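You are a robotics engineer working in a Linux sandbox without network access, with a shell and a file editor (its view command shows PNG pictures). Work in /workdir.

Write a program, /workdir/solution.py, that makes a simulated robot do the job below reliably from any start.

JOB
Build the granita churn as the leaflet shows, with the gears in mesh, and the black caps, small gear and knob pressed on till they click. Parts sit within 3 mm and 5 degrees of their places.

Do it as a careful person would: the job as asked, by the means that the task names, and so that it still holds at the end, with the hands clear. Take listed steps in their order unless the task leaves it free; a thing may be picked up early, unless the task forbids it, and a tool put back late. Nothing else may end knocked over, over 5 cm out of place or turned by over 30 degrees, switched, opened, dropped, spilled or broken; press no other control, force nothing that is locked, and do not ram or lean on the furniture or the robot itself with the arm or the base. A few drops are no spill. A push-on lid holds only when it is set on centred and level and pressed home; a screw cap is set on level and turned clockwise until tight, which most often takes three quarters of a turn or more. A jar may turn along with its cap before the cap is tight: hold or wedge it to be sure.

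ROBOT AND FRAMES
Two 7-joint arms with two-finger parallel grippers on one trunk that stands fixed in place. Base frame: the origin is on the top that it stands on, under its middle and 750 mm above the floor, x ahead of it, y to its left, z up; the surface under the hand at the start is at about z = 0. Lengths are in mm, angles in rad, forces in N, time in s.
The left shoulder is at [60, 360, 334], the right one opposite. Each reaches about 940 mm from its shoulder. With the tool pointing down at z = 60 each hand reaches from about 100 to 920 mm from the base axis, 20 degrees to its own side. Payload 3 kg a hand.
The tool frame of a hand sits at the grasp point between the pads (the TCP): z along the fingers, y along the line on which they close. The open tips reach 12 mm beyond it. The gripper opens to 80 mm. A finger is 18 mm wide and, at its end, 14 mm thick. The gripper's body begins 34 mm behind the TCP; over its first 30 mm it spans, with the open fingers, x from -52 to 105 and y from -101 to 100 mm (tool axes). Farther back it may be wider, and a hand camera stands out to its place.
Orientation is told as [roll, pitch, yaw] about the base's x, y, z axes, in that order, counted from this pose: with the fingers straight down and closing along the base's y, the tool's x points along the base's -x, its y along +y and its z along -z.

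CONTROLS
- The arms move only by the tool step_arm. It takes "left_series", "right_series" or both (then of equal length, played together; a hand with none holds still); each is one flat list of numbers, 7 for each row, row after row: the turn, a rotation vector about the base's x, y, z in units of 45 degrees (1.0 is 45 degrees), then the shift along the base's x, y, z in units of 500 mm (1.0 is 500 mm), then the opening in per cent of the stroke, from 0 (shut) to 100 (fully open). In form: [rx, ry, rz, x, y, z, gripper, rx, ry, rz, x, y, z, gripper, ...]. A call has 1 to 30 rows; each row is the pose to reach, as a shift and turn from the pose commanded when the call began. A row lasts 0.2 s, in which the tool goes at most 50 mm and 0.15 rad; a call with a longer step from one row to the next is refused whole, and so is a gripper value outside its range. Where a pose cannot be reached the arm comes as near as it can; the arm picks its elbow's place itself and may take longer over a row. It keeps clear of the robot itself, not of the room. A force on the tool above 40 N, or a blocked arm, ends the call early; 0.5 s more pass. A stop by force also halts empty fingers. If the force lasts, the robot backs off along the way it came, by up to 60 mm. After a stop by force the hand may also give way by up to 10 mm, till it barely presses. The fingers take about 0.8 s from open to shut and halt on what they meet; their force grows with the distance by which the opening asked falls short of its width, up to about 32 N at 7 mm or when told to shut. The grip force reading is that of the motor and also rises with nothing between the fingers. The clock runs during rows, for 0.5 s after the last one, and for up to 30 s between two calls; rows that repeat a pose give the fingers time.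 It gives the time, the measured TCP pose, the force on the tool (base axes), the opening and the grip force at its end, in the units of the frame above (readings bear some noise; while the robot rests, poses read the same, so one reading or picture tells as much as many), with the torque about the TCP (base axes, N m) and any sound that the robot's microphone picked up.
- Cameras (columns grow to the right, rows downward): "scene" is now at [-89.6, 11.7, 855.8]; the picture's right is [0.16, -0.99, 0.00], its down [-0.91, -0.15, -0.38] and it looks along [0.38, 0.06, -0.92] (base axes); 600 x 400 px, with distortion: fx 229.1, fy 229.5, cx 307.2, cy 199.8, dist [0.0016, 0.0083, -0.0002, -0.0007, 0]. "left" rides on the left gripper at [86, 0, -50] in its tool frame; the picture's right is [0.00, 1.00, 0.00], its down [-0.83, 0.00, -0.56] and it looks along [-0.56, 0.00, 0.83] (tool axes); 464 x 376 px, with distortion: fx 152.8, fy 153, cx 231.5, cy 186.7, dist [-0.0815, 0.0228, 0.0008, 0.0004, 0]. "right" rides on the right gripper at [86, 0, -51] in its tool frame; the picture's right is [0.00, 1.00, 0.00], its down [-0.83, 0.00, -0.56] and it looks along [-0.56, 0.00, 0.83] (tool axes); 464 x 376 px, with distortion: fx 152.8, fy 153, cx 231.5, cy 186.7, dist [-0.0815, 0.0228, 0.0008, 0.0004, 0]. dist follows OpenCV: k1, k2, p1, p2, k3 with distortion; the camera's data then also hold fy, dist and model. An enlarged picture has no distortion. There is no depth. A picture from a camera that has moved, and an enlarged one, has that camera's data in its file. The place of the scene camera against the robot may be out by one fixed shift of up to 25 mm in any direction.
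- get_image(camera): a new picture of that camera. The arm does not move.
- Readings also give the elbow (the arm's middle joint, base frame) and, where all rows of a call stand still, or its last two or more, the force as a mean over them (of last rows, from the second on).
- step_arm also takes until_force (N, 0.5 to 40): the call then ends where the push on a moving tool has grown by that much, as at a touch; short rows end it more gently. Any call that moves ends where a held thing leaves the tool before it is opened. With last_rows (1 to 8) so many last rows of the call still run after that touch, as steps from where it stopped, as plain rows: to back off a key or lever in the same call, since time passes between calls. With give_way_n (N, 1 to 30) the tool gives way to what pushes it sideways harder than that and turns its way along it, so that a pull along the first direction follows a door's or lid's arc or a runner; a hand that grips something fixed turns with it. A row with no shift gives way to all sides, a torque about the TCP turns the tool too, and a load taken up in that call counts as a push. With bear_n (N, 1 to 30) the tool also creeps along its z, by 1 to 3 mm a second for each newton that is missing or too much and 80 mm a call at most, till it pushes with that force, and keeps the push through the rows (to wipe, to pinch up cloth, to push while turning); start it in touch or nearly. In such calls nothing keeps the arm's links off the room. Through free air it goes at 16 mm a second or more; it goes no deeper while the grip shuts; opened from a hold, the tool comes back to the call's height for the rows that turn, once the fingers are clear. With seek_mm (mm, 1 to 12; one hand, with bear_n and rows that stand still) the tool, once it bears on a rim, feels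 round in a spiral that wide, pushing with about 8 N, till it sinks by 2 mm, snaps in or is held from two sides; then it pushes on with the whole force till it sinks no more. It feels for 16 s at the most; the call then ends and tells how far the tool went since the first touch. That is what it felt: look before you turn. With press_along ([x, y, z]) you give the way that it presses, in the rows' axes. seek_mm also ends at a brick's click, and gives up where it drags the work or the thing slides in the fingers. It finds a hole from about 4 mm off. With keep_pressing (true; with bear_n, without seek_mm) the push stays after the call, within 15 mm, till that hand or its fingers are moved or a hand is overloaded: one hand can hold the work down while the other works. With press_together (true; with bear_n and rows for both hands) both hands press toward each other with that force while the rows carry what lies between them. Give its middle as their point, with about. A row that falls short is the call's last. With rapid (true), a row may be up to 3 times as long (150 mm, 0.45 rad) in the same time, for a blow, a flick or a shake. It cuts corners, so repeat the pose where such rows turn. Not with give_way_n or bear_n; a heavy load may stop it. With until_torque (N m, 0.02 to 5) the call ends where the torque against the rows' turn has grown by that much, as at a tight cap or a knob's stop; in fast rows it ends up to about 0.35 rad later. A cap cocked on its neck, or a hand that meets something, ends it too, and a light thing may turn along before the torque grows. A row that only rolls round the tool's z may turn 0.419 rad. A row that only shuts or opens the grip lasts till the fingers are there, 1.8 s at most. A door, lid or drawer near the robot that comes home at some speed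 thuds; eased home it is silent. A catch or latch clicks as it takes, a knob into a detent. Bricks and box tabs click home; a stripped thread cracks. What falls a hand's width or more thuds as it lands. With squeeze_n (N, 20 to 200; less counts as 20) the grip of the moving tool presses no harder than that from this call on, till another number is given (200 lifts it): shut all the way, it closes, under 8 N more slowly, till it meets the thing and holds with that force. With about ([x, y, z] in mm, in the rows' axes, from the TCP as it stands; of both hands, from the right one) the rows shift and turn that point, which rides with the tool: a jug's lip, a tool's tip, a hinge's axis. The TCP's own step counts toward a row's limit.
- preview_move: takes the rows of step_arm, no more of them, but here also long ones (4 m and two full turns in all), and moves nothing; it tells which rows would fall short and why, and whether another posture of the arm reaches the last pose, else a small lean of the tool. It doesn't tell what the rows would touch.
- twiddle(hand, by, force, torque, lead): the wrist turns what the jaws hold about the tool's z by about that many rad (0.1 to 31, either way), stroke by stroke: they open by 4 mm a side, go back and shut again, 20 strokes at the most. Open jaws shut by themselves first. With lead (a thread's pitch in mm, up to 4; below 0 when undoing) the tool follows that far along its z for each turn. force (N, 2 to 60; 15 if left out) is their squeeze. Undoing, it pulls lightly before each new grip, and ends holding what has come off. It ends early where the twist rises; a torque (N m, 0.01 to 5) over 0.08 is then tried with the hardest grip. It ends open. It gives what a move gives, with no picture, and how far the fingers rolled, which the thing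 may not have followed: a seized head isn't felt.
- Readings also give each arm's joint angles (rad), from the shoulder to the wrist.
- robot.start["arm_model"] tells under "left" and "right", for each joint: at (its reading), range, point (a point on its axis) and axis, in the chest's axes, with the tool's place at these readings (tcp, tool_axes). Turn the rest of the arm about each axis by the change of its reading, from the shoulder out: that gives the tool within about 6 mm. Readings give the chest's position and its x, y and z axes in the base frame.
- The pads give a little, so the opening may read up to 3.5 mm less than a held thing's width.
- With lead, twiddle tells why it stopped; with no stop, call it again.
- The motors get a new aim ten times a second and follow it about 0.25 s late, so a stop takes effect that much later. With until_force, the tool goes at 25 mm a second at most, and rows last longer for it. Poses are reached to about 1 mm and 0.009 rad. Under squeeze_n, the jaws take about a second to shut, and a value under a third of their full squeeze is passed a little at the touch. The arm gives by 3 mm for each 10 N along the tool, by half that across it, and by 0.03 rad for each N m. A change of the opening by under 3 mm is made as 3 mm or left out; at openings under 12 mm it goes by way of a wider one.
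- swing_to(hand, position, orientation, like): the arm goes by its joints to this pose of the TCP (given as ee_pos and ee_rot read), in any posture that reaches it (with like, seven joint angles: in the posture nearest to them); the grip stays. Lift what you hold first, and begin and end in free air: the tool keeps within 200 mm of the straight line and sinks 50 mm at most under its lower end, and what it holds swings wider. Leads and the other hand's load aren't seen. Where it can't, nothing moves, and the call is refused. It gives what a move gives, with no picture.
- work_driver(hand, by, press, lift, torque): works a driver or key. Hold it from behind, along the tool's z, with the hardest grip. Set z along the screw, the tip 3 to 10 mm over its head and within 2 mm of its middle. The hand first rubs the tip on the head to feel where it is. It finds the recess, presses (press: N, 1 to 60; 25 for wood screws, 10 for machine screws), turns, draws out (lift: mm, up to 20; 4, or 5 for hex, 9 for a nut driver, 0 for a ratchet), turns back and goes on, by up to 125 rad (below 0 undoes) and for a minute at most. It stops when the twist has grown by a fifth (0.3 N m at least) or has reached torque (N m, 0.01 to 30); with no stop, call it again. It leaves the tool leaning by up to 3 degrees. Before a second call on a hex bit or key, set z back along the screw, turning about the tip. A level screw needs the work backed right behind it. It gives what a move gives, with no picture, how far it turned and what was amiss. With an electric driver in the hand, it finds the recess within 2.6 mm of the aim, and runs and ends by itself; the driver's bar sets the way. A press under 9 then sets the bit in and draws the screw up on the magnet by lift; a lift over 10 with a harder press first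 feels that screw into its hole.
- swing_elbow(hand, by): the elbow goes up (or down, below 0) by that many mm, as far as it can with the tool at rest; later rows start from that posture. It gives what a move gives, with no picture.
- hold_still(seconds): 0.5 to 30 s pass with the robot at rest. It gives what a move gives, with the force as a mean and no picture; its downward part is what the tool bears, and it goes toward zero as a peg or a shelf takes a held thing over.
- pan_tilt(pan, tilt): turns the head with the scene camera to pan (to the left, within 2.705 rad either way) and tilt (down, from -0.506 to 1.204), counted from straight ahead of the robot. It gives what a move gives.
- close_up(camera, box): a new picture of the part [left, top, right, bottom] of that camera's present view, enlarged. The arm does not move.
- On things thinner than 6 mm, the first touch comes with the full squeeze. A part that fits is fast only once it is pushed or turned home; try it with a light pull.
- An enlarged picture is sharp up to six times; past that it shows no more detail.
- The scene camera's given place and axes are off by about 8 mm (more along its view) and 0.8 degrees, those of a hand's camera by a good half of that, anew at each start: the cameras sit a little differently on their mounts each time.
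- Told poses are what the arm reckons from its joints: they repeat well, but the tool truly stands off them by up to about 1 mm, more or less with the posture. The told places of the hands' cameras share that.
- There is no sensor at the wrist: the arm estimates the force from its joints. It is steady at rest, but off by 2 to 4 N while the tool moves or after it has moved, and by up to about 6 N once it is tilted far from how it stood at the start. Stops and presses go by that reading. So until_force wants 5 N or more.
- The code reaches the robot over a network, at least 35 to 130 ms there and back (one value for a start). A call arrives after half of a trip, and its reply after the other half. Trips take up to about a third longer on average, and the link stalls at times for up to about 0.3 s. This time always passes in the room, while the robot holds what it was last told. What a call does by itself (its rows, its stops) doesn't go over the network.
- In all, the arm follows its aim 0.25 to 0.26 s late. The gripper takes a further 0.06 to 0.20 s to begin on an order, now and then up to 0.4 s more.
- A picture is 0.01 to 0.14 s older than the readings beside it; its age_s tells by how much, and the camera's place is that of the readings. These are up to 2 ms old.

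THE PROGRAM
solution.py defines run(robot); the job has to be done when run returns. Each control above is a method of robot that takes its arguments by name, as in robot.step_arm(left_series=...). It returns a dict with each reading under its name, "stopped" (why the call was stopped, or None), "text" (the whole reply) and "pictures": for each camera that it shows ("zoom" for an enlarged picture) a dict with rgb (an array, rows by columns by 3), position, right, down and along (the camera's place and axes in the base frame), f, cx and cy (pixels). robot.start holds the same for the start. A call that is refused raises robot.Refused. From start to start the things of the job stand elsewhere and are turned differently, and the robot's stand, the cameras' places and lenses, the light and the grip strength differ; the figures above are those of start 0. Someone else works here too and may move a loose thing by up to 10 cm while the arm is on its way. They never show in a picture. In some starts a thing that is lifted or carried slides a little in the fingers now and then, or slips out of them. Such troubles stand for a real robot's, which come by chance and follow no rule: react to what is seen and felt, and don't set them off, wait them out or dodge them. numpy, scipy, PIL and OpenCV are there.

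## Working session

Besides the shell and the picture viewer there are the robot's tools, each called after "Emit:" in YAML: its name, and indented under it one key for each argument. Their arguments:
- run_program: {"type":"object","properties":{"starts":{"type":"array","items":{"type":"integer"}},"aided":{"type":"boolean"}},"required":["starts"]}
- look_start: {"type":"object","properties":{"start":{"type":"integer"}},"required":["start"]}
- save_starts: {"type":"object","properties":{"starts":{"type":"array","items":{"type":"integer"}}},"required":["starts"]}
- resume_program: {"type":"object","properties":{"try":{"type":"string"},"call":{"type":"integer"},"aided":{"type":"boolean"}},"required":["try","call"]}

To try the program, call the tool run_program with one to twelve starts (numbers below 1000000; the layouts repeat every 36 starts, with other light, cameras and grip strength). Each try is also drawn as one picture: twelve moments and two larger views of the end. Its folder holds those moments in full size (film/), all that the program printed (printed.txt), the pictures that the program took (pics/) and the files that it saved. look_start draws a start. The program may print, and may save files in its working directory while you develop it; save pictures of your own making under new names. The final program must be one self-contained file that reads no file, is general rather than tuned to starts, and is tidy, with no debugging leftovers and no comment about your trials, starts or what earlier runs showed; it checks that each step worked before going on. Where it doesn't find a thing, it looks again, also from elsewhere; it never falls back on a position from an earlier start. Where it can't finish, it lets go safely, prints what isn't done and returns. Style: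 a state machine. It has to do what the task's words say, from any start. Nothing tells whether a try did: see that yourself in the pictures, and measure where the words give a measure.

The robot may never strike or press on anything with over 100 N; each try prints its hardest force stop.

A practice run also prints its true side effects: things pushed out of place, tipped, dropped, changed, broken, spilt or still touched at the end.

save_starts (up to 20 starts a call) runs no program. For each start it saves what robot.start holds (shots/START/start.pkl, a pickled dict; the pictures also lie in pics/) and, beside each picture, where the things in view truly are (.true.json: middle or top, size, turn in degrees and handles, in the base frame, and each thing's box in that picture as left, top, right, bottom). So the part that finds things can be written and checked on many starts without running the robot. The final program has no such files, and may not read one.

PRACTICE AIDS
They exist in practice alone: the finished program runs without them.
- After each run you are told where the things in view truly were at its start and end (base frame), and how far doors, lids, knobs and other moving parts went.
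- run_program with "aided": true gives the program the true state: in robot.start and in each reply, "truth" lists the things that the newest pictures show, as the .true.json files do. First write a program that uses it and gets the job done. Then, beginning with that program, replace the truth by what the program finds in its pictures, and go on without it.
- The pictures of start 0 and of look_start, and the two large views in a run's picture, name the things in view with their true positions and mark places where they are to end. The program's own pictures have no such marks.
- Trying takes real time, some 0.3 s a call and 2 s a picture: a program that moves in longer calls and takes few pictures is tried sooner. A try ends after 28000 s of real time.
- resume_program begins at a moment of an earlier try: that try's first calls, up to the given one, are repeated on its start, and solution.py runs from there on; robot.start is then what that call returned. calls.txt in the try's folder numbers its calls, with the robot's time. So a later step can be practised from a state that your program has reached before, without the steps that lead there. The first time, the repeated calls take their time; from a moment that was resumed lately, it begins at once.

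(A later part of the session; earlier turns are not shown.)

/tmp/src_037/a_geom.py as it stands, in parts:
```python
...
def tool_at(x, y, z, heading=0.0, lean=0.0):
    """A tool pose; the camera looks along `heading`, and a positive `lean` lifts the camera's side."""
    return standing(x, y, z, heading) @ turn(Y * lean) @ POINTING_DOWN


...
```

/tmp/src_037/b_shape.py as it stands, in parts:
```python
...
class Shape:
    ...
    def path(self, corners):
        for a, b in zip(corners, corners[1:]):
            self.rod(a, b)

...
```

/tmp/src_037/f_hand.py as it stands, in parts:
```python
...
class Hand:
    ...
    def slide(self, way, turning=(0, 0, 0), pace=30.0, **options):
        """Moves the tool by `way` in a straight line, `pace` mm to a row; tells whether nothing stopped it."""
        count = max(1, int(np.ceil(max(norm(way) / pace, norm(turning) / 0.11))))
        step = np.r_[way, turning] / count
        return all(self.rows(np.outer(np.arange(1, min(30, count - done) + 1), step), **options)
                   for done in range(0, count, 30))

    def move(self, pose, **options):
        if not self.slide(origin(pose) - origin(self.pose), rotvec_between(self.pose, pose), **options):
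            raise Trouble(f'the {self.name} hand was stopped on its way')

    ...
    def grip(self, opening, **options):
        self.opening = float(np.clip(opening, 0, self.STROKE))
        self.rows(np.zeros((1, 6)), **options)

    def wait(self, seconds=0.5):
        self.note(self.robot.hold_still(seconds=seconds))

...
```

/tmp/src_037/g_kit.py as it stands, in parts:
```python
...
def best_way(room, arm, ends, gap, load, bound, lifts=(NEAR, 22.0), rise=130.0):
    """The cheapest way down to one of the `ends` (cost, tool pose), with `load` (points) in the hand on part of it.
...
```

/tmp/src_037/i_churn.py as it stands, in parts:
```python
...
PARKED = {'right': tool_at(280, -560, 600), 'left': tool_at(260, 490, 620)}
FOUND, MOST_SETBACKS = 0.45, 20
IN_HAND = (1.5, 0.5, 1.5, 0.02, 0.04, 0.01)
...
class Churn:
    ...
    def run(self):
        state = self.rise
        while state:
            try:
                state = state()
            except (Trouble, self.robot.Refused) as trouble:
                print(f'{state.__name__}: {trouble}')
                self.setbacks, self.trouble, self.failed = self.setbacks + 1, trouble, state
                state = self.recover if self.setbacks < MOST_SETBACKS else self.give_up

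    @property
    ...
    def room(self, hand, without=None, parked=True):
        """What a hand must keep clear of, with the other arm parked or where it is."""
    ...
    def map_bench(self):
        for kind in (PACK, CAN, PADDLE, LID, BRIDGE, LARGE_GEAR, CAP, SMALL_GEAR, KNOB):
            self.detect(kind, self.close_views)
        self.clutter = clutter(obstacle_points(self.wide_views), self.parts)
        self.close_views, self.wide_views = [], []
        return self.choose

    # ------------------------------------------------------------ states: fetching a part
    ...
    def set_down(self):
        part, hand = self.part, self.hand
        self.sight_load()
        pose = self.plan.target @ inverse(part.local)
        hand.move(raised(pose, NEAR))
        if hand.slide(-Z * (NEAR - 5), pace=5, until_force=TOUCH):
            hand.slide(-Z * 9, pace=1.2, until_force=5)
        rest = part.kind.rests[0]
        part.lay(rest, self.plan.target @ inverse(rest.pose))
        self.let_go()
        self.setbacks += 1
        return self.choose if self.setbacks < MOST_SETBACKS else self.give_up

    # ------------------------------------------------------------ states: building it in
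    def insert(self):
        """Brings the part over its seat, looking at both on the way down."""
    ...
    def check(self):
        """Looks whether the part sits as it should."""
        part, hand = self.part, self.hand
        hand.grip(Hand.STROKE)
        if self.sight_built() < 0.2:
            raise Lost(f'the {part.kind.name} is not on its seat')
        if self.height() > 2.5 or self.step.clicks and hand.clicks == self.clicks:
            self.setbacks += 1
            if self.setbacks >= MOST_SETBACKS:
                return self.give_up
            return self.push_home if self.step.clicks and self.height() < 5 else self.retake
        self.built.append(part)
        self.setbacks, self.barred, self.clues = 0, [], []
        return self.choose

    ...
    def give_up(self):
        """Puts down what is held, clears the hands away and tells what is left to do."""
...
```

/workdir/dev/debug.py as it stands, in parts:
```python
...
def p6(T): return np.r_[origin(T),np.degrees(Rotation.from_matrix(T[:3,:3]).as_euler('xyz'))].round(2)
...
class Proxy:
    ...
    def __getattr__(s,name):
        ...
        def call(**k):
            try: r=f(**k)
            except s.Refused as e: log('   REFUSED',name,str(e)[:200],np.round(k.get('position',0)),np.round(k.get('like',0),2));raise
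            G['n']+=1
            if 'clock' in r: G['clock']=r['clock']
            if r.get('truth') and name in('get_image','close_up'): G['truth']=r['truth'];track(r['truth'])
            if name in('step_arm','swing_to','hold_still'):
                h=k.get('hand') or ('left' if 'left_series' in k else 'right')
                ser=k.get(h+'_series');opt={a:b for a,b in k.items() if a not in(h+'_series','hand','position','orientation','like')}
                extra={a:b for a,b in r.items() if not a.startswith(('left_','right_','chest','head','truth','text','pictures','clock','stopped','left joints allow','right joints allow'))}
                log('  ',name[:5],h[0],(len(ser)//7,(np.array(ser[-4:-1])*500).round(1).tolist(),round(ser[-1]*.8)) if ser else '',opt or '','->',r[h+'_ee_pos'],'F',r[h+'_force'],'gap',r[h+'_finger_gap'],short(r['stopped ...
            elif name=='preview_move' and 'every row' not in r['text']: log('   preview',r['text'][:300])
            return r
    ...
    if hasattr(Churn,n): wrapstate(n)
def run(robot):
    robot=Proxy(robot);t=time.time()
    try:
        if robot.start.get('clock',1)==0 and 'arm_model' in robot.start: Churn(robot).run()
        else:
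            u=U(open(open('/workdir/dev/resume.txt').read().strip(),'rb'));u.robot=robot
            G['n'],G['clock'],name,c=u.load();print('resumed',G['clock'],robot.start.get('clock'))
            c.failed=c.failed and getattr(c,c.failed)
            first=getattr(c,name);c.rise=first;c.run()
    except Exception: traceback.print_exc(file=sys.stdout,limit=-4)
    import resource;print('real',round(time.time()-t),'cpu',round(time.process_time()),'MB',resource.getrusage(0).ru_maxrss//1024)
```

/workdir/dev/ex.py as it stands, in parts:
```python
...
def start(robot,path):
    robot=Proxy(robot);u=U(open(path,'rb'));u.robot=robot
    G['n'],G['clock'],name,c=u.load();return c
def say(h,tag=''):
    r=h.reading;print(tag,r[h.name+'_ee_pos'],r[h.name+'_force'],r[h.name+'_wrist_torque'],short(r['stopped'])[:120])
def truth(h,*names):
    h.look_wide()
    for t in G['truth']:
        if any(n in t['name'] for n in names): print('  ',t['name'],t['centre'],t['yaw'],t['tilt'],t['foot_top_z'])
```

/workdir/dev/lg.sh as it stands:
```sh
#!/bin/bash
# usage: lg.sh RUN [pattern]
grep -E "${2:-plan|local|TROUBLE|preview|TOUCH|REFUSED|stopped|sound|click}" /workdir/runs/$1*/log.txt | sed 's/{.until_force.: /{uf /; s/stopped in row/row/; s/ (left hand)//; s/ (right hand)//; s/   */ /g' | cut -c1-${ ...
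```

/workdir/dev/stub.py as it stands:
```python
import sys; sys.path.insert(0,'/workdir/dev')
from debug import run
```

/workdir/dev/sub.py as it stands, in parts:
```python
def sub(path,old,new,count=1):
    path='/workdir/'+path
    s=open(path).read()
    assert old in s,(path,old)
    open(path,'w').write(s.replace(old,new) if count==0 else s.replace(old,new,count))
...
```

```bash
cd /workdir; dev/lg.sh 037_start82 "plan|TROUBLE|NEW|HELD|STATE (seek|tug|make|recover)|MISS" 200 | head -50; echo; dev/lg.sh 037_start77 "plan|TROUBLE|NEW|HELD|STATE (seek|tug|make|recover)|MISS" 200 | head -70
```

```text
 82.5 plan chiller pack right cost 3.27 grasp 20 0.5 fetch 0.61 [ 470. -202. 89. 0. 11. 90.] bring 2.66 [ 352. -415. 101. 0. 11. 2.] cpu 1.4
 109.3 NEW handwheel [515.0, -40.0, 9.0] -90.0 0 was []
 143.3 NEW chiller pack [351.0, -416.0, 59.0] -178.0 0 was [[207, -430, 47], [379, -203, 47], [470, -202, 47], [250, -189, 47]]
 146.1 plan chiller pack right cost 4.44 grasp 66 1.2 fetch 1.79 [ 380. -204. 90. 0. 23. 12.] bring 2.65 [ 298. -473. 102. 0. 23. 2.] cpu 1.1
 184.9 NEW chiller pack [297.0, -475.0, 59.0] 92.0 0 was [[379, -203, 47], [470, -202, 47], [250, -189, 47], [351, -416, 59]]
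 187.6 plan chiller pack right cost 4.21 grasp 66 1.2 fetch 2.6 [ 250. -187. 90. 0. 23. 98.] bring 1.61 [ 356. -529. 102. 0. 23. -88.] cpu 1.6
 230.5 NEW chiller pack [356.0, -528.0, 59.0] 2.0 0 was [[470, -202, 47], [250, -189, 47], [351, -416, 59], [297, -475, 59]]
 233.2 STATE make_room 3 chiller pack calls 184
 233.2 STATE tug 3 chiller pack calls 184
 255.6 STATE seek_stand 3 chiller pack calls 195
 264.0 STATE make_room 3 chiller pack calls 201
 264.0 STATE tug 3 chiller pack calls 201
 286.8 STATE seek_stand 3 chiller pack calls 212
 295.2 STATE make_room 3 chiller pack calls 218
 295.2 STATE tug 3 chiller pack calls 218
 319.0 STATE seek_stand 3 chiller pack calls 229
 320.5 NEW churn stand [356.0, -474.0, 82.0] -175.0 0 was [[354, -471, 82]]
 320.5 NEW chiller pack [300.0, -479.0, 59.0] 94.0 0 was 
 320.5 NEW chiller pack [351.0, -419.0, 59.0] -176.0 0 was 
 320.5 NEW chiller pack [361.0, -530.0, 59.0] 4.0 0 was 
 327.3 STATE make_room 3 chiller pack calls 235
 327.3 STATE tug 3 chiller pack calls 235
 351.3 STATE seek_stand 3 chiller pack calls 246
 359.8 STATE make_room 3 chiller pack calls 252
 359.8 STATE tug 3 chiller pack calls 252
 384.4 STATE seek_stand 3 chiller pack calls 263
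 386.0 NEW chiller pack [302.0, -482.0, 59.0] 96.0 0 was 
 386.0 NEW chiller pack [364.0, -532.0, 59.0] 5.0 0 was 
 392.9 STATE make_room 3 chiller pack calls 269
 392.9 STATE tug 3 chiller pack calls 269
 416.2 STATE seek_stand 3 chiller pack calls 280
 417.8 NEW churn stand [360.0, -477.0, 82.0] -173.0 0 was [[354, -471, 82], [356, -474, 82]]
 417.8 NEW chiller pack [353.0, -422.0, 59.0] -174.0 0 was 
 417.8 NEW chiller pack [367.0, -533.0, 59.0] 5.0 0 was 
 424.6 STATE make_room 3 chiller pack calls 286
 424.6 STATE tug 3 chiller pack calls 286
 448.0 STATE seek_stand 3 chiller pack calls 297
 449.6 NEW chiller pack [305.0, -486.0, 59.0] 97.0 0 was 
 456.4 STATE make_room 3 chiller pack calls 303
 456.4 STATE tug 3 chiller pack calls 303
 478.9 STATE seek_stand 3 chiller pack calls 314
 480.5 NEW churn stand [364.0, -480.0, 82.0] -171.0 0 was [[354, -471, 82], [356, -474, 82], [360, -477, 82]]
 480.5 NEW chiller pack [308.0, -488.0, 59.0] 99.0 0 was 
 480.5 NEW chiller pack [355.0, -425.0, 59.0] -171.0 0 was 
 480.5 NEW chiller pack [372.0, -536.0, 59.0] 7.0 0 was 
 487.3 STATE make_room 3 chiller pack calls 320
 487.3 STATE tug 3 chiller pack calls 320
 509.8 STATE seek_stand 3 chiller pack calls 331
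 511.3 NEW chiller pack [375.0, -536.0, 59.0] 8.0 0 was 
 518.1 STATE make_room 3 chiller pack calls 337

 80.2 plan chiller pack left cost 2.5 grasp 66 0.2 fetch 0.77 [414. 162. 88. 0. 0. -73.] bring 1.73 [360. 22. 99. 0. 0. -19.] cpu 0.4
 142.8 NEW chiller pack [359.0, 22.0, 59.0] -109.0 0 was [[412, 161, 47], [267, 331, 47], [184, 250, 47], [403, 371, 47]]
 145.3 plan chiller pack right cost 3.85 grasp 66 0.7 fetch 1.14 [ 401. 373. 89. 0. 11. -117.] bring 2.4 [395. -49. 101. -0. 11. 71.] cpu 0.4
 156.1 plan chiller pack right cost 3.41 grasp 66 0.7 fetch 1.0 [ 403. 369. 89. 0. 11. -117.] bring 2.4 [395. -49. 101. -0. 11. 71.] cpu 0.4
 159.8 NEW spindle holder [425.0, 435.0, 15.0] -90.0 0 was []
 192.9 NEW chiller pack [393.0, -51.0, 59.0] -19.0 0 was [[267, 331, 47], [184, 250, 47], [403, 371, 47], [359, 22, 59]]
 195.4 plan chiller pack right cost 4.12 grasp 20 0.6 fetch 2.21 [266. 330. 89. 0. -11. 147.] bring 1.91 [465. -16. 101. 0. -11. 71.] cpu 1.0
 238.9 NEW chiller pack [465.0, -16.0, 59.0] -110.0 0 was [[184, 250, 47], [403, 371, 47], [359, 22, 59], [393, -51, 59]]
 241.4 plan chiller pack right cost 4.15 grasp 66 1.4 fetch 2.92 [186. 251. 90. 0. -23. 170.] bring 1.23 [ 481. -300. 90. 0. -23. 180.] cpu 2.1
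 273.7 plan chiller pack left cost 3.5 grasp 66 0.7 fetch 0.79 [ 479. -300. 89. 0. 11. 180.] bring 2.42 [ 431. 55. 101. 0. 11. -109.] cpu 0.3
 282.5 NEW chiller pack [480.0, -299.0, 47.0] -89.0 0 was 
 315.7 NEW chiller pack [430.0, 56.0, 59.0] -20.0 0 was 
 318.2 plan can left cost 2.59 grasp 4 0.0 fetch 0.04 [488. 280. 90. 0. 0. -60.] bring 2.55 [377. -15. 102. 0. 0. 116.] cpu 0.5
 359.7 NEW freezing can [412.0, 3.0, 65.0] 50.0 0 was [[452, 258, 53]]
 362.1 plan paddle left cost 0.58 grasp 10 0.0 fetch 0.1 [ 367. -292. 122. 0. 0. 140.] bring 0.48 [413. 3. 138. 0. 0. 4.] cpu 0.2
 405.9 NEW churn paddle [411.0, 2.0, 91.0] -109.0 0 was [[365, -291, 75]]
 409.7 plan lid left cost 2.47 grasp 27 1.0 fetch 1.22 [306. 216. 26. 0. 23. -30.] bring 1.25 [412. 1. 136. -0. 23. -79.] cpu 1.2
 424.2 TROUBLE the left hand has lost its load
 424.2 STATE recover 6 lid calls 356
 426.3 STATE seek 6 lid calls 358
 430.2 NEW can lid [308.0, 218.0, 14.0] 14.0 0 was [[304, 217, 14]]
 436.8 plan lid left cost 2.41 grasp 27 1.0 fetch 1.16 [310. 218. 26. 0. 23. -30.] bring 1.25 [412. 1. 136. -0. 23. -79.] cpu 1.2
 473.9 NEW can lid [412.0, 4.0, 124.0] -36.0 0 was [[304, 217, 14], [308, 218, 14]]
 476.4 plan bridge left cost 7.0 grasp 8 6.0 fetch 6.37 [ 265. -20. 26. 0. 23. -135.] bring 0.64 [373. 238. 26. -0. 23. -15.] cpu 2.8
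 504.9 plan bridge right cost 1.78 grasp 30 0.0 fetch 0.16 [ 342. 221. 13. 0. 0. -150.] bring 1.32 [412. 1. 154. 0. 0. 71.] cpu 0.1
 515.5 NEW gear bridge [339.0, 220.0, 13.0] 30.0 0 was [[265, 18, 13]]
 544.8 NEW gear bridge [412.0, 2.0, 153.0] -110.0 0 was [[265, 18, 13], [339, 220, 13]]
 547.3 plan cap left cost 3.36 grasp 19 0.6 fetch 1.26 [ 264. -314. 15. 0. -11. -120.] bring 1.81 [384. -78. 165. -0. -11. 116.] cpu 3.5
 593.9 NEW locking cap [383.0, -77.0, 159.0] 78.0 0 was [[262, -314, 9], [137, -276, 9]]
 596.4 STATE make_room 9 cap calls 511
 596.4 STATE tug 9 cap calls 511
 612.8 TROUBLE the left arm fell short of its pose
 612.8 STATE recover 9 cap calls 518
 616.6 STATE make_room 9 cap calls 521
 616.6 STATE tug 9 cap calls 521
 637.4 plan cap left cost 3.9 grasp 19 1.2 fetch 2.12 [ 158. -238. 16. 0. -23. -120.] bring 1.78 [438. 85. 166. 0. -23. -34.] cpu 1.0
 643.9 NEW locking cap [157.0, -239.0, 9.0] -134.0 0 was [[262, -314, 9], [137, -276, 9], [383, -77, 159]]
 671.3 NEW locking cap [440.0, 83.0, 159.0] -47.0 0 was [[262, -314, 9], [137, -276, 9], [383, -77, 159], [157, -239, 9]]
 673.8 plan small gear left cost 2.24 grasp 16 1.2 fetch 1.51 [ 87. -97. 27. 0. -23. 165.] bring 0.73 [414. 1. 178. 0. -23. 128.] cpu 1.1
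 681.8 plan small gear left cost 2.37 grasp 16 1.2 fetch 1.64 [ 83. -97. 27. 0. -23. 153.] bring 0.73 [414. 1. 178. 0. -23. 128.] cpu 1.1
 712.5 NEW small gear [412.0, 4.0, 162.0] 114.0 0 was [[81, -97, 11]]
 715.0 plan large gear right cost 1.03 grasp 50 0.0 fetch 0.18 [ 172. 82. 13. 0. 0. -141.] bring 0.55 [401. -32. 164. 0. 0. 65.] cpu 1.3
 725.7 plan large gear right cost 0.8 grasp 50 0.0 fetch 0.25 [ 169. 81. 13. 0. 0. -147.] bring 0.55 [401. -32. 164. 0. 0. 65.] cpu 0.9
 756.7 NEW large gear [401.0, -32.0, 164.0] -101.0 0 was [[168, 82, 13]]
 759.2 plan knob right cost 3.27 grasp 18 0.4 fetch 1.82 [ 261. -215. 16. 0. 37. 22.] bring 1.45 [393. -27. 184. -0. -51. 176.] cpu 0.2
 787.3 NEW large gear [398.0, -31.0, 164.0] -105.0 1 was [[168, 82, 13], [401, -32, 164]]
 787.3 HELD off crank knob [-1.6 -0.7 -0. ] tilt 12 0
 809.2 NEW crank knob [386.0, -24.0, 181.0] -18.0 0 was [[256, -215, 9]]
```

```bash
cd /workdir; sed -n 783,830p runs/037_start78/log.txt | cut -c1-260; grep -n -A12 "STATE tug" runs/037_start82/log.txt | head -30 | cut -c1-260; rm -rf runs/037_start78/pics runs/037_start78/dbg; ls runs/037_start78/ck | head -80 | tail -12
```

```text
 775.9 STATE make_room 11 small gear calls 585
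 775.9 STATE tug 11 small gear calls 585
 808.1    swing r   -> [368.9, -378.4, 309.2] F [0.0, -0.3, -3.0] gap 79.9  
 809.4    step_ r (1, [0.0, 0.0, 0.0], 28)  -> [369.1, -378.8, 309.0] F [-0.7, -0.5, -1.1] gap 28.6  
 810.8    step_ r (4, [-0.2, 0.2, -94.8], 28)  -> [369.2, -378.2, 214.3] F [-1.0, -1.0, 2.1] gap 28.6  
 812.6    step_ r (6, [-0.3, -0.4, -30.1], 28) {'until_force': 8.0} -> [368.6, -378.8, 184.5] F [0.9, 1.6, -1.3] gap 28.6  
 813.6    step_ r (2, [0.3, 0.2, -5.3], 28)  -> [369.1, -378.5, 178.7] F [-0.8, -1.7, 1.6] gap 28.6  
 814.8    step_ r (1, [0.0, 0.0, 0.0], 0)  -> [369.0, -378.6, 178.6] F [-1.1, -1.8, 1.6] gap 16.1  
 817.1    step_ r (19, [-75.0, 0.0, 1.0], 0) {'until_force': 20} -> [352.8, -379.0, 186.5] F [7.6, 0.9, -0.8] gap 16.1 stopped in row 8 (right hand): TOUCH 
 818.5    step_ r (1, [0.0, 0.0, 0.0], 26)  -> [352.5, -379.2, 186.5] F [-0.6, 0.7, -0.8] gap 26.0  
 819.7    step_ r (3, [0.0, 0.0, 27.7], 26)  -> [349.2, -378.5, 212.5] F [-1.2, -0.6, 0.4] gap 26.0  
 821.3    step_ r (5, [-55.3, -0.1, 96.7], 26)  -> [293.9, -379.1, 308.9] F [0.8, 0.2, -0.8] gap 26.0  
 821.3 STATE seek_stand 11 small gear calls 596
 822.4    swing r   -> [354.3, -379.4, 380.4] F [1.1, -0.5, 0.1] gap 26.0  
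 822.4      NEW can lid [372.0, -380.0, 124.0] 46.0 0 was [[253, -181, 14], [369, -378, 124]]
 822.4      NEW small gear [371.0, -380.0, 162.0] 130.0 0 was [[459, -568, 11], [368, -379, 162]]
 825.0    swing r   -> [354.2, -379.3, 379.8] F [-1.3, -1.0, -0.3] gap 26.0  
 829.0    swing r   -> [354.1, -379.3, 380.1] F [3.7, -1.0, -0.7] gap 26.0  
 829.0      cand stand [(0.4, 0, [369, -379, 90]), (0.15, 0, [370, -417, 90])]
 829.0      edges 378
 829.0      fit sight_stand [-0.01  0.   -0.02  0.    0.    0.02] 0.97
 829.0 STATE resume 11 small gear calls 602
 829.0 STATE choose 11 small gear calls 602
 829.0 STATE make_room 11 small gear calls 602
 829.0 STATE tug 11 small gear calls 602
 861.7    swing r   -> [368.8, -378.2, 308.9] F [0.1, 0.7, -0.2] gap 26.0  
 863.1    step_ r (1, [0.0, 0.0, 0.0], 28)  -> [368.8, -378.3, 309.0] F [0.0, 0.7, -0.2] gap 29.0  
 864.5    step_ r (4, [-0.3, -0.1, -95.1], 28)  -> [368.2, -378.7, 213.6] F [-1.1, -0.6, 0.8] gap 29.0  
 866.3    step_ r (5, [0.3, 0.3, -29.7], 28) {'until_force': 8.0} -> [368.5, -378.0, 184.4] F [0.1, 0.1, 0.7] gap 29.0  
 867.3    step_ r (2, [-0.0, -0.4, -5.5], 28)  -> [368.7, -378.5, 178.5] F [-0.7, -1.1, 1.0] gap 29.0  
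 868.5    step_ r (1, [0.0, 0.0, 0.0], 0)  -> [368.7, -378.5, 178.6] F [-1.8, -0.5, 0.9] gap 15.6  
 871.1    step_ r (19, [-75.0, 0.0, 1.0], 0) {'until_force': 20} -> [348.3, -379.5, 186.5] F [9.2, 0.8, -0.2] gap 16.1 stopped in row 10 (right hand): TOUCH 
 872.5    step_ r (1, [0.0, 0.0, 0.0], 26)  -> [347.7, -379.6, 186.3] F [0.4, 1.0, -0.3] gap 26.0  
 873.7    step_ r (3, [0.0, 0.0, 27.6], 26)  -> [344.3, -379.4, 212.5] F [-2.4, -0.8, -1.2] gap 26.0  
 875.3    step_ r (5, [-50.8, 1.0, 96.4], 26)  -> [293.4, -378.1, 308.8] F [0.0, 0.9, -1.0] gap 26.0  
 875.3 STATE seek_stand 11 small gear calls 613
 876.4    swing r   -> [349.9, -379.8, 379.9] F [1.0, 0.3, -0.8] gap 26.0  
 878.9    swing r   -> [349.7, -379.9, 379.6] F [-0.2, -1.2, -0.6] gap 26.0  
 882.9    swing r   -> [349.5, -380.0, 379.4] F [0.9, 0.4, -0.9] gap 26.0  
 882.9      cand stand [(0.38, 0, [369, -379, 90]), (0.16, 0, [370, -417, 90])]
 882.9      edges 367
 882.9      fit sight_stand [ 0.02 -0.03 -0.03  0.    0.   -0.02] 0.97
 882.9 STATE resume 11 small gear calls 619
 882.9 STATE choose 11 small gear calls 619
 882.9 STATE make_room 11 small gear calls 619
 882.9 STATE tug 11 small gear calls 619
 915.6    swing r   -> [368.2, -378.1, 309.2] F [1.0, -0.5, -0.4] gap 26.0  
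 917.0    step_ r (1, [0.0, 0.0, 0.0], 28)  -> [368.1, -378.2, 309.2] F [1.0, -0.5, -0.5] gap 28.8  
221: 233.2 STATE tug 3 chiller pack calls 184
222- 242.6    swing r   -> [356.5, -527.2, 230.8] F [-0.9, 1.5, 1.4] gap 79.7  
223- 244.2    step_ r (1, [0.0, 0.0, 0.0], 32)  -> [356.4, -527.2, 230.7] F [-1.0, 1.6, 1.3] gap 32.4  
224- 245.6    step_ r (4, [-0.4, -0.1, -95.1], 32)  -> [355.6, -527.2, 135.6] F [-1.0, 0.5, 0.1] gap 32.4  
225- 247.5    step_ r (6, [0.4, -0.1, -30.0], 32) {'until_force': 8.0} -> [355.8, -527.5, 105.1] F [0.5, 0.8, 1.4] gap 32.4  
226- 248.5    step_ r (2, [0.2, 0.2, -4.5], 32)  -> [356.7, -526.8, 101.3] F [-0.3, 0.4, 2.7] gap 32.4  
227- 249.7    step_ r (1, [0.0, 0.0, 0.0], 0)  -> [356.6, -526.9, 101.3] F [-0.2, 0.1, 2.9] gap 19.7  
228- 251.1    step_ r (11, [36.4, -21.0, 1.0], 0) {'until_force': 20} -> [358.4, -528.6, 101.3] F [-0.5, 1.4, 1.7] gap 19.7 stopped in row 4 (right hand): TOUCH 
229- 252.7    step_ r (1, [0.0, 0.0, 0.0], 29)  -> [358.2, -528.4, 101.1] F [-0.6, 0.7, 0.0] gap 28.8  
230- 253.9    step_ r (3, [0.0, 0.0, 34.5], 29)  -> [357.6, -528.3, 135.6] F [0.8, 0.4, -0.5] gap 28.8  
231- 255.6    step_ r (5, [34.8, -20.0, 95.0], 29)  -> [392.9, -548.2, 231.1] F [-0.2, 1.0, -1.9] gap 28.8  
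232- 255.6 STATE seek_stand 3 chiller pack calls 195
233- 257.2    swing r   -> [356.8, -473.0, 380.3] F [0.6, -0.5, -0.8] gap 28.8  
--
242: 264.0 STATE tug 3 chiller pack calls 201
243- 274.7    swing r   -> [356.7, -527.7, 230.5] F [0.5, 0.6, 1.8] gap 28.8  
244- 276.1    step_ r (1, [0.0, 0.0, 0.0], 32)  -> [356.8, -527.6, 230.6] F [0.5, 0.5, 1.7] gap 31.7  
245- 277.6    step_ r (4, [0.0, -0.2, -94.8], 32)  -> [356.8, -527.9, 135.9] F [-0.4, 1.4, 2.1] gap 31.7  
246- 279.4    step_ r (6, [0.0, 0.1, -30.1], 32) {'until_force': 8.0} -> [357.1, -527.8, 105.8] F [0.4, 0.5, 0.8] gap 31.7  
247- 280.5    step_ r (2, [-0.3, -0.0, -5.0], 32)  -> [356.8, -527.7, 100.8] F [0.6, 2.7, 1.9] gap 31.7  
248- 281.5    step_ r (1, [0.0, 0.0, 0.0], 0)  -> [356.8, -527.7, 100.9] F [0.8, 2.7, 2.1] gap 19.7  
249- 282.9    step_ r (11, [36.4, -21.0, 1.0], 0) {'until_force': 20} -> [358.7, -529.3, 100.9] F [-1.3, -0.2, 0.8] gap 19.7 stopped in row 4 (right hand): TOUCH 
250- 283.9    step_ r (1, [0.0, 0.0, 0.0], 29)  -> [358.5, -529.2, 100.8] F [-1.0, -0.2, 0.8] gap 28.8  
251- 285.1    step_ r (3, [0.0, 0.0, 35.0], 29)  -> [358.2, -528.7, 135.9] F [-1.2, -0.2, -1.0] gap 28.8  
252- 286.8    step_ r (5, [35.0, -20.1, 94.9], 29)  -> [393.5, -548.9, 230.8] F [-0.2, 1.1, 0.0] gap 28.8  
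253- 286.8 STATE seek_stand 3 chiller pack calls 212
254- 288.4    swing r   -> [356.5, -473.7, 380.1] F [1.3, 1.1, -0.3] gap 28.8  
--
263: 295.2 STATE tug 3 chiller pack calls 218
264- 306.1    swing r   -> [358.9, -528.7, 231.0] F [1.1, 0.4, 1.1] gap 28.8  
0653_choose.pkl
0670_choose.pkl
0687_choose.pkl
0704_choose.pkl
0721_choose.pkl
0738_choose.pkl
0755_choose.pkl
0772_choose.pkl
0789_choose.pkl
0806_choose.pkl
0823_choose.pkl
0840_choose.pkl
```

View /workdir/runs/037_start82/film.png

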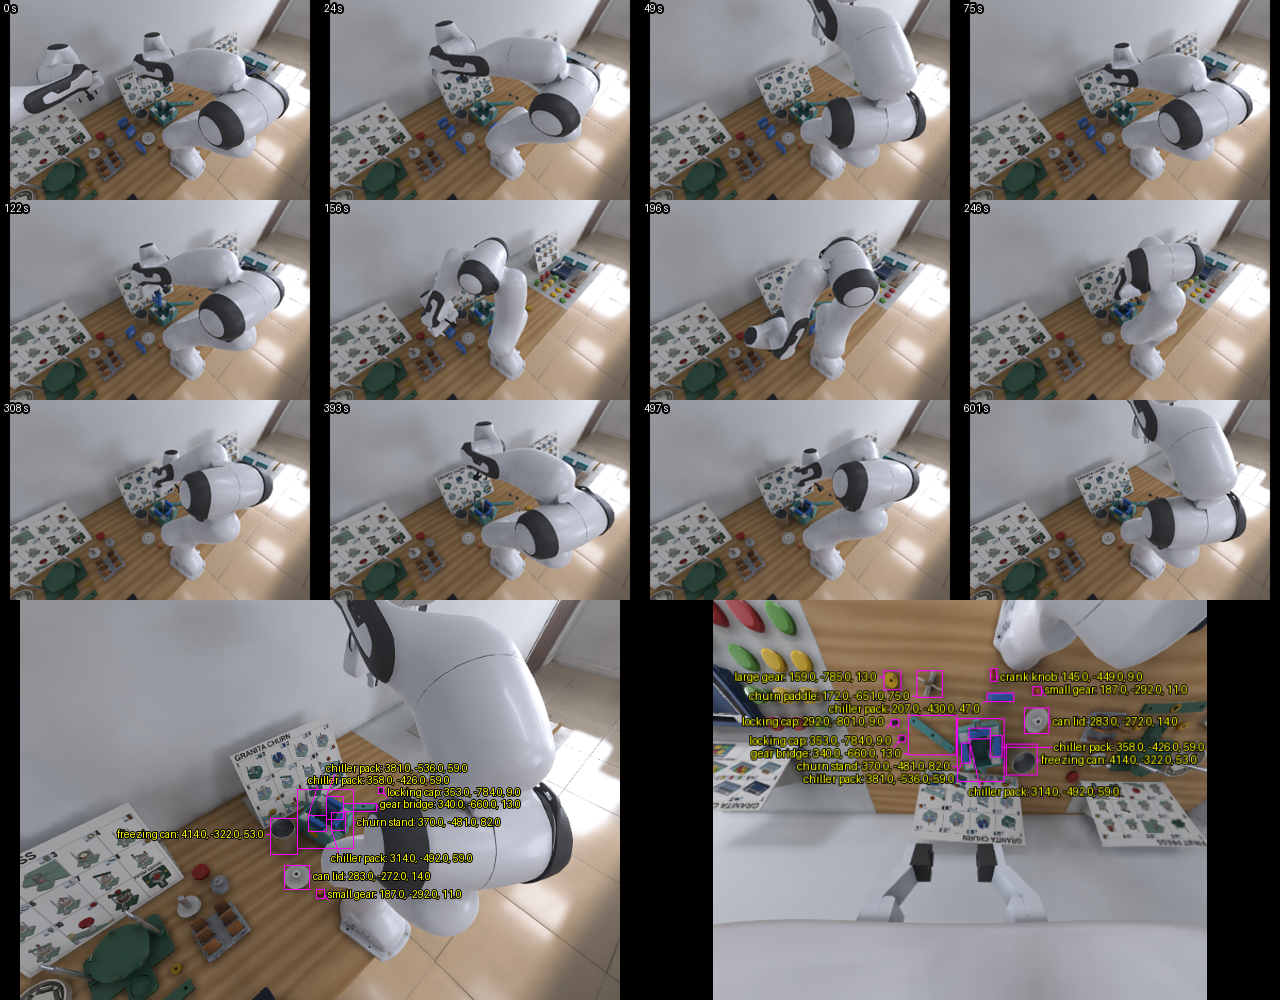

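```bash
cd /workdir; python3 - <<'E'
import sys; sys.path.insert(0,'dev')
from sub import *
f='src/i_churn.py'
sub(f,"FOUND, MOST_SETBACKS = 0.45, 20","FOUND = 0.45\nMOST_SETBACKS, MOST_STATES = 20, 150  # for one part")
sub(f,"""        state = self.rise
        while state:
            try:
                state = state()
            except (Trouble, self.robot.Refused) as trouble:
                print(f'{state.__name__}: {trouble}')
                self.setbacks, self.trouble, self.failed = self.setbacks + 1, trouble, state
                state = self.recover if self.setbacks < MOST_SETBACKS else self.give_up
""","""        state, states_spent = self.rise, collections.Counter()
        while state:
            states_spent[len(self.built)] += 1
            if self.setbacks >= MOST_SETBACKS or states_spent[len(self.built)] > MOST_STATES:
                return self.give_up()
            try:
                state = state()
            except (Trouble, self.robot.Refused) as trouble:
                print(f'{state.__name__}: {trouble}')
                self.setbacks, self.trouble, self.failed = self.setbacks + 1, trouble, state
                state = self.recover
""")
sub(f,"        return self.choose if self.setbacks < MOST_SETBACKS else self.give_up\n","        return self.choose\n")
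sub(f,"""            if self.setbacks >= MOST_SETBACKS:
                return self.give_up
""","")
sub('dev/debug.py',"def run(robot):\n    robot=Proxy(robot);t=time.time()\n","T0=time.time()\nclass Watchdog(Exception): pass\ndef run(robot):\n    robot=Proxy(robot);t=time.time()\n")
sub('dev/debug.py',"            try: r=f(**k)\n","            if time.time()-T0>1500: raise Watchdog()\n            try: r=f(**k)\n")
E
cat dev/ex.py; cat dev/off.py; cat dev/zoom.py; ls dev/hard; ls runs/*/ck/*choose* | awk -F/ '{print $2}' | sort -u | tr '\n' ' '
```

```text
"""Experiments from a checkpoint."""
import sys;sys.path.insert(0,'/workdir/dev')
from debug import *
import debug
def start(robot,path):
    robot=Proxy(robot);u=U(open(path,'rb'));u.robot=robot
    G['n'],G['clock'],name,c=u.load();return c
def say(h,tag=''):
    r=h.reading;print(tag,r[h.name+'_ee_pos'],r[h.name+'_force'],r[h.name+'_wrist_torque'],short(r['stopped'])[:120])
def truth(h,*names):
    h.look_wide()
    for t in G['truth']:
        if any(n in t['name'] for n in names): print('  ',t['name'],t['centre'],t['yaw'],t['tilt'],t['foot_top_z'])
import sys,os
sys.path.insert(0,'/workdir/dev')
os.makedirs('/tmp/off',exist_ok=True)
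from debug import *
import debug
class Fake:
    start=None
    class Refused(Exception): pass
G['offline']=True
def load(path):
    u=U(open(path,'rb'));u.robot=Proxy(Fake)
    n,clock,name,c=u.load();os.chdir('/tmp/off');return c
from plan import *
def zoom(c,part,poses=(),R=260,S=1.2):
    x0,y0=origin(part.pose)[:2];n=int(2*R*S);I=np.zeros((n,n,3),np.uint8)
    px=lambda P:np.c_[(y0-P[:,1]+R)*S,(x0-P[:,0]+R)*S].astype(int)
    def draw(P,r,col=None):
        P=P[np.argsort(P[:,2])];cm=cv2.applyColorMap(np.arange(256,dtype=np.uint8)[None],cv2.COLORMAP_JET)[0]
        for p,z in zip(px(P),P[:,2]): cv2.circle(I,tuple(map(int,p)),r,col or tuple(map(int,cm[int(np.clip(z*255/250,0,255))])),-1)
    draw(c.clutter[:,:3],4);draw(TRUNK.balls[TRUNK.balls[:,2]<110,:3],1,(120,120,120))
    draw(np.vstack([p.skin for p in c.parts if p is not part]),1);draw(part.skin,1,(255,255,255))
    for T in poses:
        for p in px(carry(T,hand_corners(30))): cv2.circle(I,tuple(map(int,p)),2,(255,0,255),-1)
    return I
if __name__=='__main__':
    ims=[]
    for d in sys.argv[1:]:
        c,out,t=whole(sorted(glob.glob(f'/workdir/runs/{d}/ck/*choose*'))[0]);print(d,out[-1],len(c.built),p6(c.stand.pose).round(),c.walls)
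        if len(c.built)==13: continue
        part=[p for p in c.parts if p.kind is c.step.kind and p.holder is None][0];room=c.room(c.hands[0],without=part)
        best=max(((room.around_hand(part.spot@turn(Z*y)@g.pose,opening_for(g)),i,part.spot@turn(Z*y)@g.pose) for i,g in enumerate(part.rest.grasps) for y in spins(part.rest.period)),key=lambda r:r[0])
        I=zoom(c,part,[best[2]],220,1.0);cv2.putText(I,f'{d} {part.kind.name} {best[0]:.0f}',(5,20),0,.55,(255,255,255));ims.append(I)
    while len(ims)%3: ims.append(0*ims[0])
    cv2.imwrite('/tmp/a.png',np.vstack([np.hstack(ims[i:i+3]) for i in range(0,len(ims),3)]))
034_start45.pkl
034_start46.pkl
035_start42.pkl
035_start67.pkl
035_start69.pkl
035_start70.pkl
009_start0 010_start0 011_start0 012_start0 014_start0 018_start0 024_start0 025_start1 025_start2 034_start44 034_start45 034_start46 034_start47 034_start56 034_start58 035_start41 035_start42 035_start51 035_start65 035_start67 035_start69 035_start70 036_start40 036_start43 036_start48 036_start49 036_start50 036_start52 036_start75 037_start75 037_start77 037_start78 037_start80 037_start81 037_start82 037_start83 
```

```bash
cd /workdir; ls runs/037_start82/ck | head -3; cat > solution.py <<'E'
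import sys; sys.path.insert(0,'/workdir/dev')
from ex import *
import glob
def run(robot):
    c=start(robot,sorted(glob.glob('/workdir/runs/037_start82/ck/*choose*'))[0])
    h=c.hands[0];S=c.stand.pose;room=c.room(h,without=c.stand)
    ends=[(0.0,S@tool_at(0,s*70.4,74,hd)) for s in (1,-1) for hd in (0,PI)]
    way=best_way(room,h.arm,ends,20,np.zeros((1,3)),HARD);print(way.cost,p6(way.poses[-1]))
    c.go(h,way.posture);h.grip(22);h.move(way.poses[1]);h.move(way.poses[2],pace=6,until_force=8);say(h,'down');h.grip(0);print(h.gap);h.wait();say(h,'grip')
    for i in range(4):
        h.slide(Z*2,pace=1);h.wait();say(h,'up')
    truth(h,'stand')
    h.slide(-Z*8,pace=1);h.wait();say(h,'down')
    for i in range(4):
        h.slide(S[:3,1]*-3,pace=1,until_force=36);h.wait();say(h,'y')
    truth(h,'stand')
    for i in range(4):
        h.slide(S[:3,0]*-4,pace=1,until_force=36);h.wait();say(h,'x')
    truth(h,'stand')
    h.slide(S[:3,0]*-30,pace=4);h.wait();say(h,'x');truth(h,'stand')
    h.slide(S[:3,0]*-30,pace=4);h.wait();say(h,'x');truth(h,'stand')
    h.grip(22);h.slide(Z*100)
E
```

```text
0069_choose.pkl
0079_carry.pkl
0084_insert.pkl
```

Emit:
resume_program:
  try: "runs/037_start82"
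  call: 69
  aided: true

```text
start 82: the program ran to its end; ended at 134 s after 43 calls; force stops 0; side effects: none; picture: runs/038_start82/film.png
truly, at the start (base frame, mm): churn stand middle [354.0, -471.0, 82.0], turned -177.0 degrees; chiller pack middle [207.0, -430.0, 47.0], turned -88.0 degrees; chiller pack middle [379.0, -203.0, 47.0], turned 103.0 degrees; chiller pack middle [470.0, -202.0, 47.0], turned -91.0 degrees; chiller pack middle [250.0, -189.0, 47.0], turned -172.0 degrees; freezing can middle [414.0, -322.0, 53.0], turned -106.0 degrees; churn paddle middle [172.0, -651.0, 75.0], turned -26.0 degrees; can lid middle [283.0, -272.0, 14.0], turned -81.0 degrees; gear bridge middle [340.0, -660.0, 13.0], turned 52.0 degrees; large gear middle [159.0, -785.0, 13.0], turned -146.0 degrees; locking cap middle [292.0, -801.0, 9.0], turned 101.0 degrees; locking cap middle [353.0, -784.0, 9.0], turned -14.0 degrees; small gear middle [187.0, -292.0, 11.0], turned -110.0 degrees; press spindle middle [425.0, -65.0, 31.0], turned -90.0 degrees; handwheel middle [515.0, -40.0, 9.0], turned -90.0 degrees; leaflet middle [597.0, -516.0, 133.0], turned -95.0 degrees
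truly, at the end (base frame, mm): churn stand middle [409.0, -459.0, 82.0], turned -165.0 degrees; chiller pack middle [379.0, -203.0, 47.0], turned 103.0 degrees; chiller pack middle [470.0, -202.0, 47.0], turned -91.0 degrees; chiller pack middle [250.0, -189.0, 47.0], turned -172.0 degrees; freezing can middle [414.0, -322.0, 53.0], turned -106.0 degrees; can lid middle [283.0, -272.0, 14.0], turned -81.0 degrees; gear bridge middle [340.0, -660.0, 13.0], turned 52.0 degrees; locking cap middle [353.0, -784.0, 9.0], turned -14.0 degrees; small gear middle [187.0, -292.0, 11.0], turned -110.0 degrees; leaflet middle [597.0, -516.0, 133.0], turned -95.0 degrees
0.6333503814362681 [ 356.44 -541.77   73.78 -180.      0.   -177.86]
down [356.5, -541.4, 74.5] [-1.0, 0.2, 1.8] [0.0, -0.06, 0.07] 
7.0
grip [356.4, -542.2, 74.3] [-1.1, -2.6, 0.2] [0.24, -0.13, 0.3] 
up [356.4, -542.1, 74.3] [-1.5, -3.5, -2.3] [0.04, 0.29, 0.23] 
up [355.9, -541.5, 75.3] [-1.1, 2.3, -8.8] [-0.36, 0.12, 0.13] 
up [356.0, -541.0, 76.0] [-0.3, 1.5, -10.3] [-0.25, -0.02, 0.13] 
up [356.4, -541.2, 77.5] [-0.8, 1.9, -13.0] [-0.3, 0.13, 0.2] 
   churn stand [353.0, -470.0, 83.0] -178.0 1 [0.0, 166.0]
down [356.5, -542.8, 74.7] [-4.0, -2.5, 0.3] [0.18, 0.4, 0.51] 
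y [356.9, -541.9, 74.5] [-4.3, -9.1, -0.6] [0.4, -0.17, 0.54] 
y [357.2, -538.9, 74.5] [-1.5, -8.7, -1.4] [0.09, 0.17, 0.29] 
y [357.9, -535.5, 74.7] [-2.0, -9.5, 0.7] [0.14, -0.01, 0.45] 
y [357.8, -532.2, 74.6] [-1.6, -6.9, -1.2] [0.13, -0.31, 0.26] 
   churn stand [355.0, -461.0, 82.0] -178.0 0 [0.0, 163.0]
x [359.3, -531.4, 74.4] [-9.5, -6.9, 2.8] [0.21, -0.05, 0.47] 
x [362.8, -530.9, 74.3] [-10.5, -5.9, 2.2] [-0.1, 0.02, 0.5] 
x [365.8, -530.6, 74.1] [-12.0, -4.0, 2.3] [-0.15, -0.05, 0.61] 
x [370.4, -530.3, 74.3] [-10.4, -4.8, -0.7] [0.02, -0.3, 0.5] 
   churn stand [364.0, -459.0, 82.0] -176.0 0 [0.0, 163.0]
x [400.3, -528.8, 73.2] [-9.3, -1.0, -3.4] [-0.05, -0.5, 0.78] 
   churn stand [386.0, -459.0, 82.0] -170.0 0 [0.0, 163.0]
x [430.1, -527.3, 72.8] [-8.2, -2.3, -1.1] [0.01, 0.2, 0.63] 
   churn stand [409.0, -459.0, 82.0] -165.0 0 [0.0, 163.0]
```

```bash
cd /workdir; cp dev/stub.py solution.py; python3 -c "import solution"
```

```text
(no output)
```

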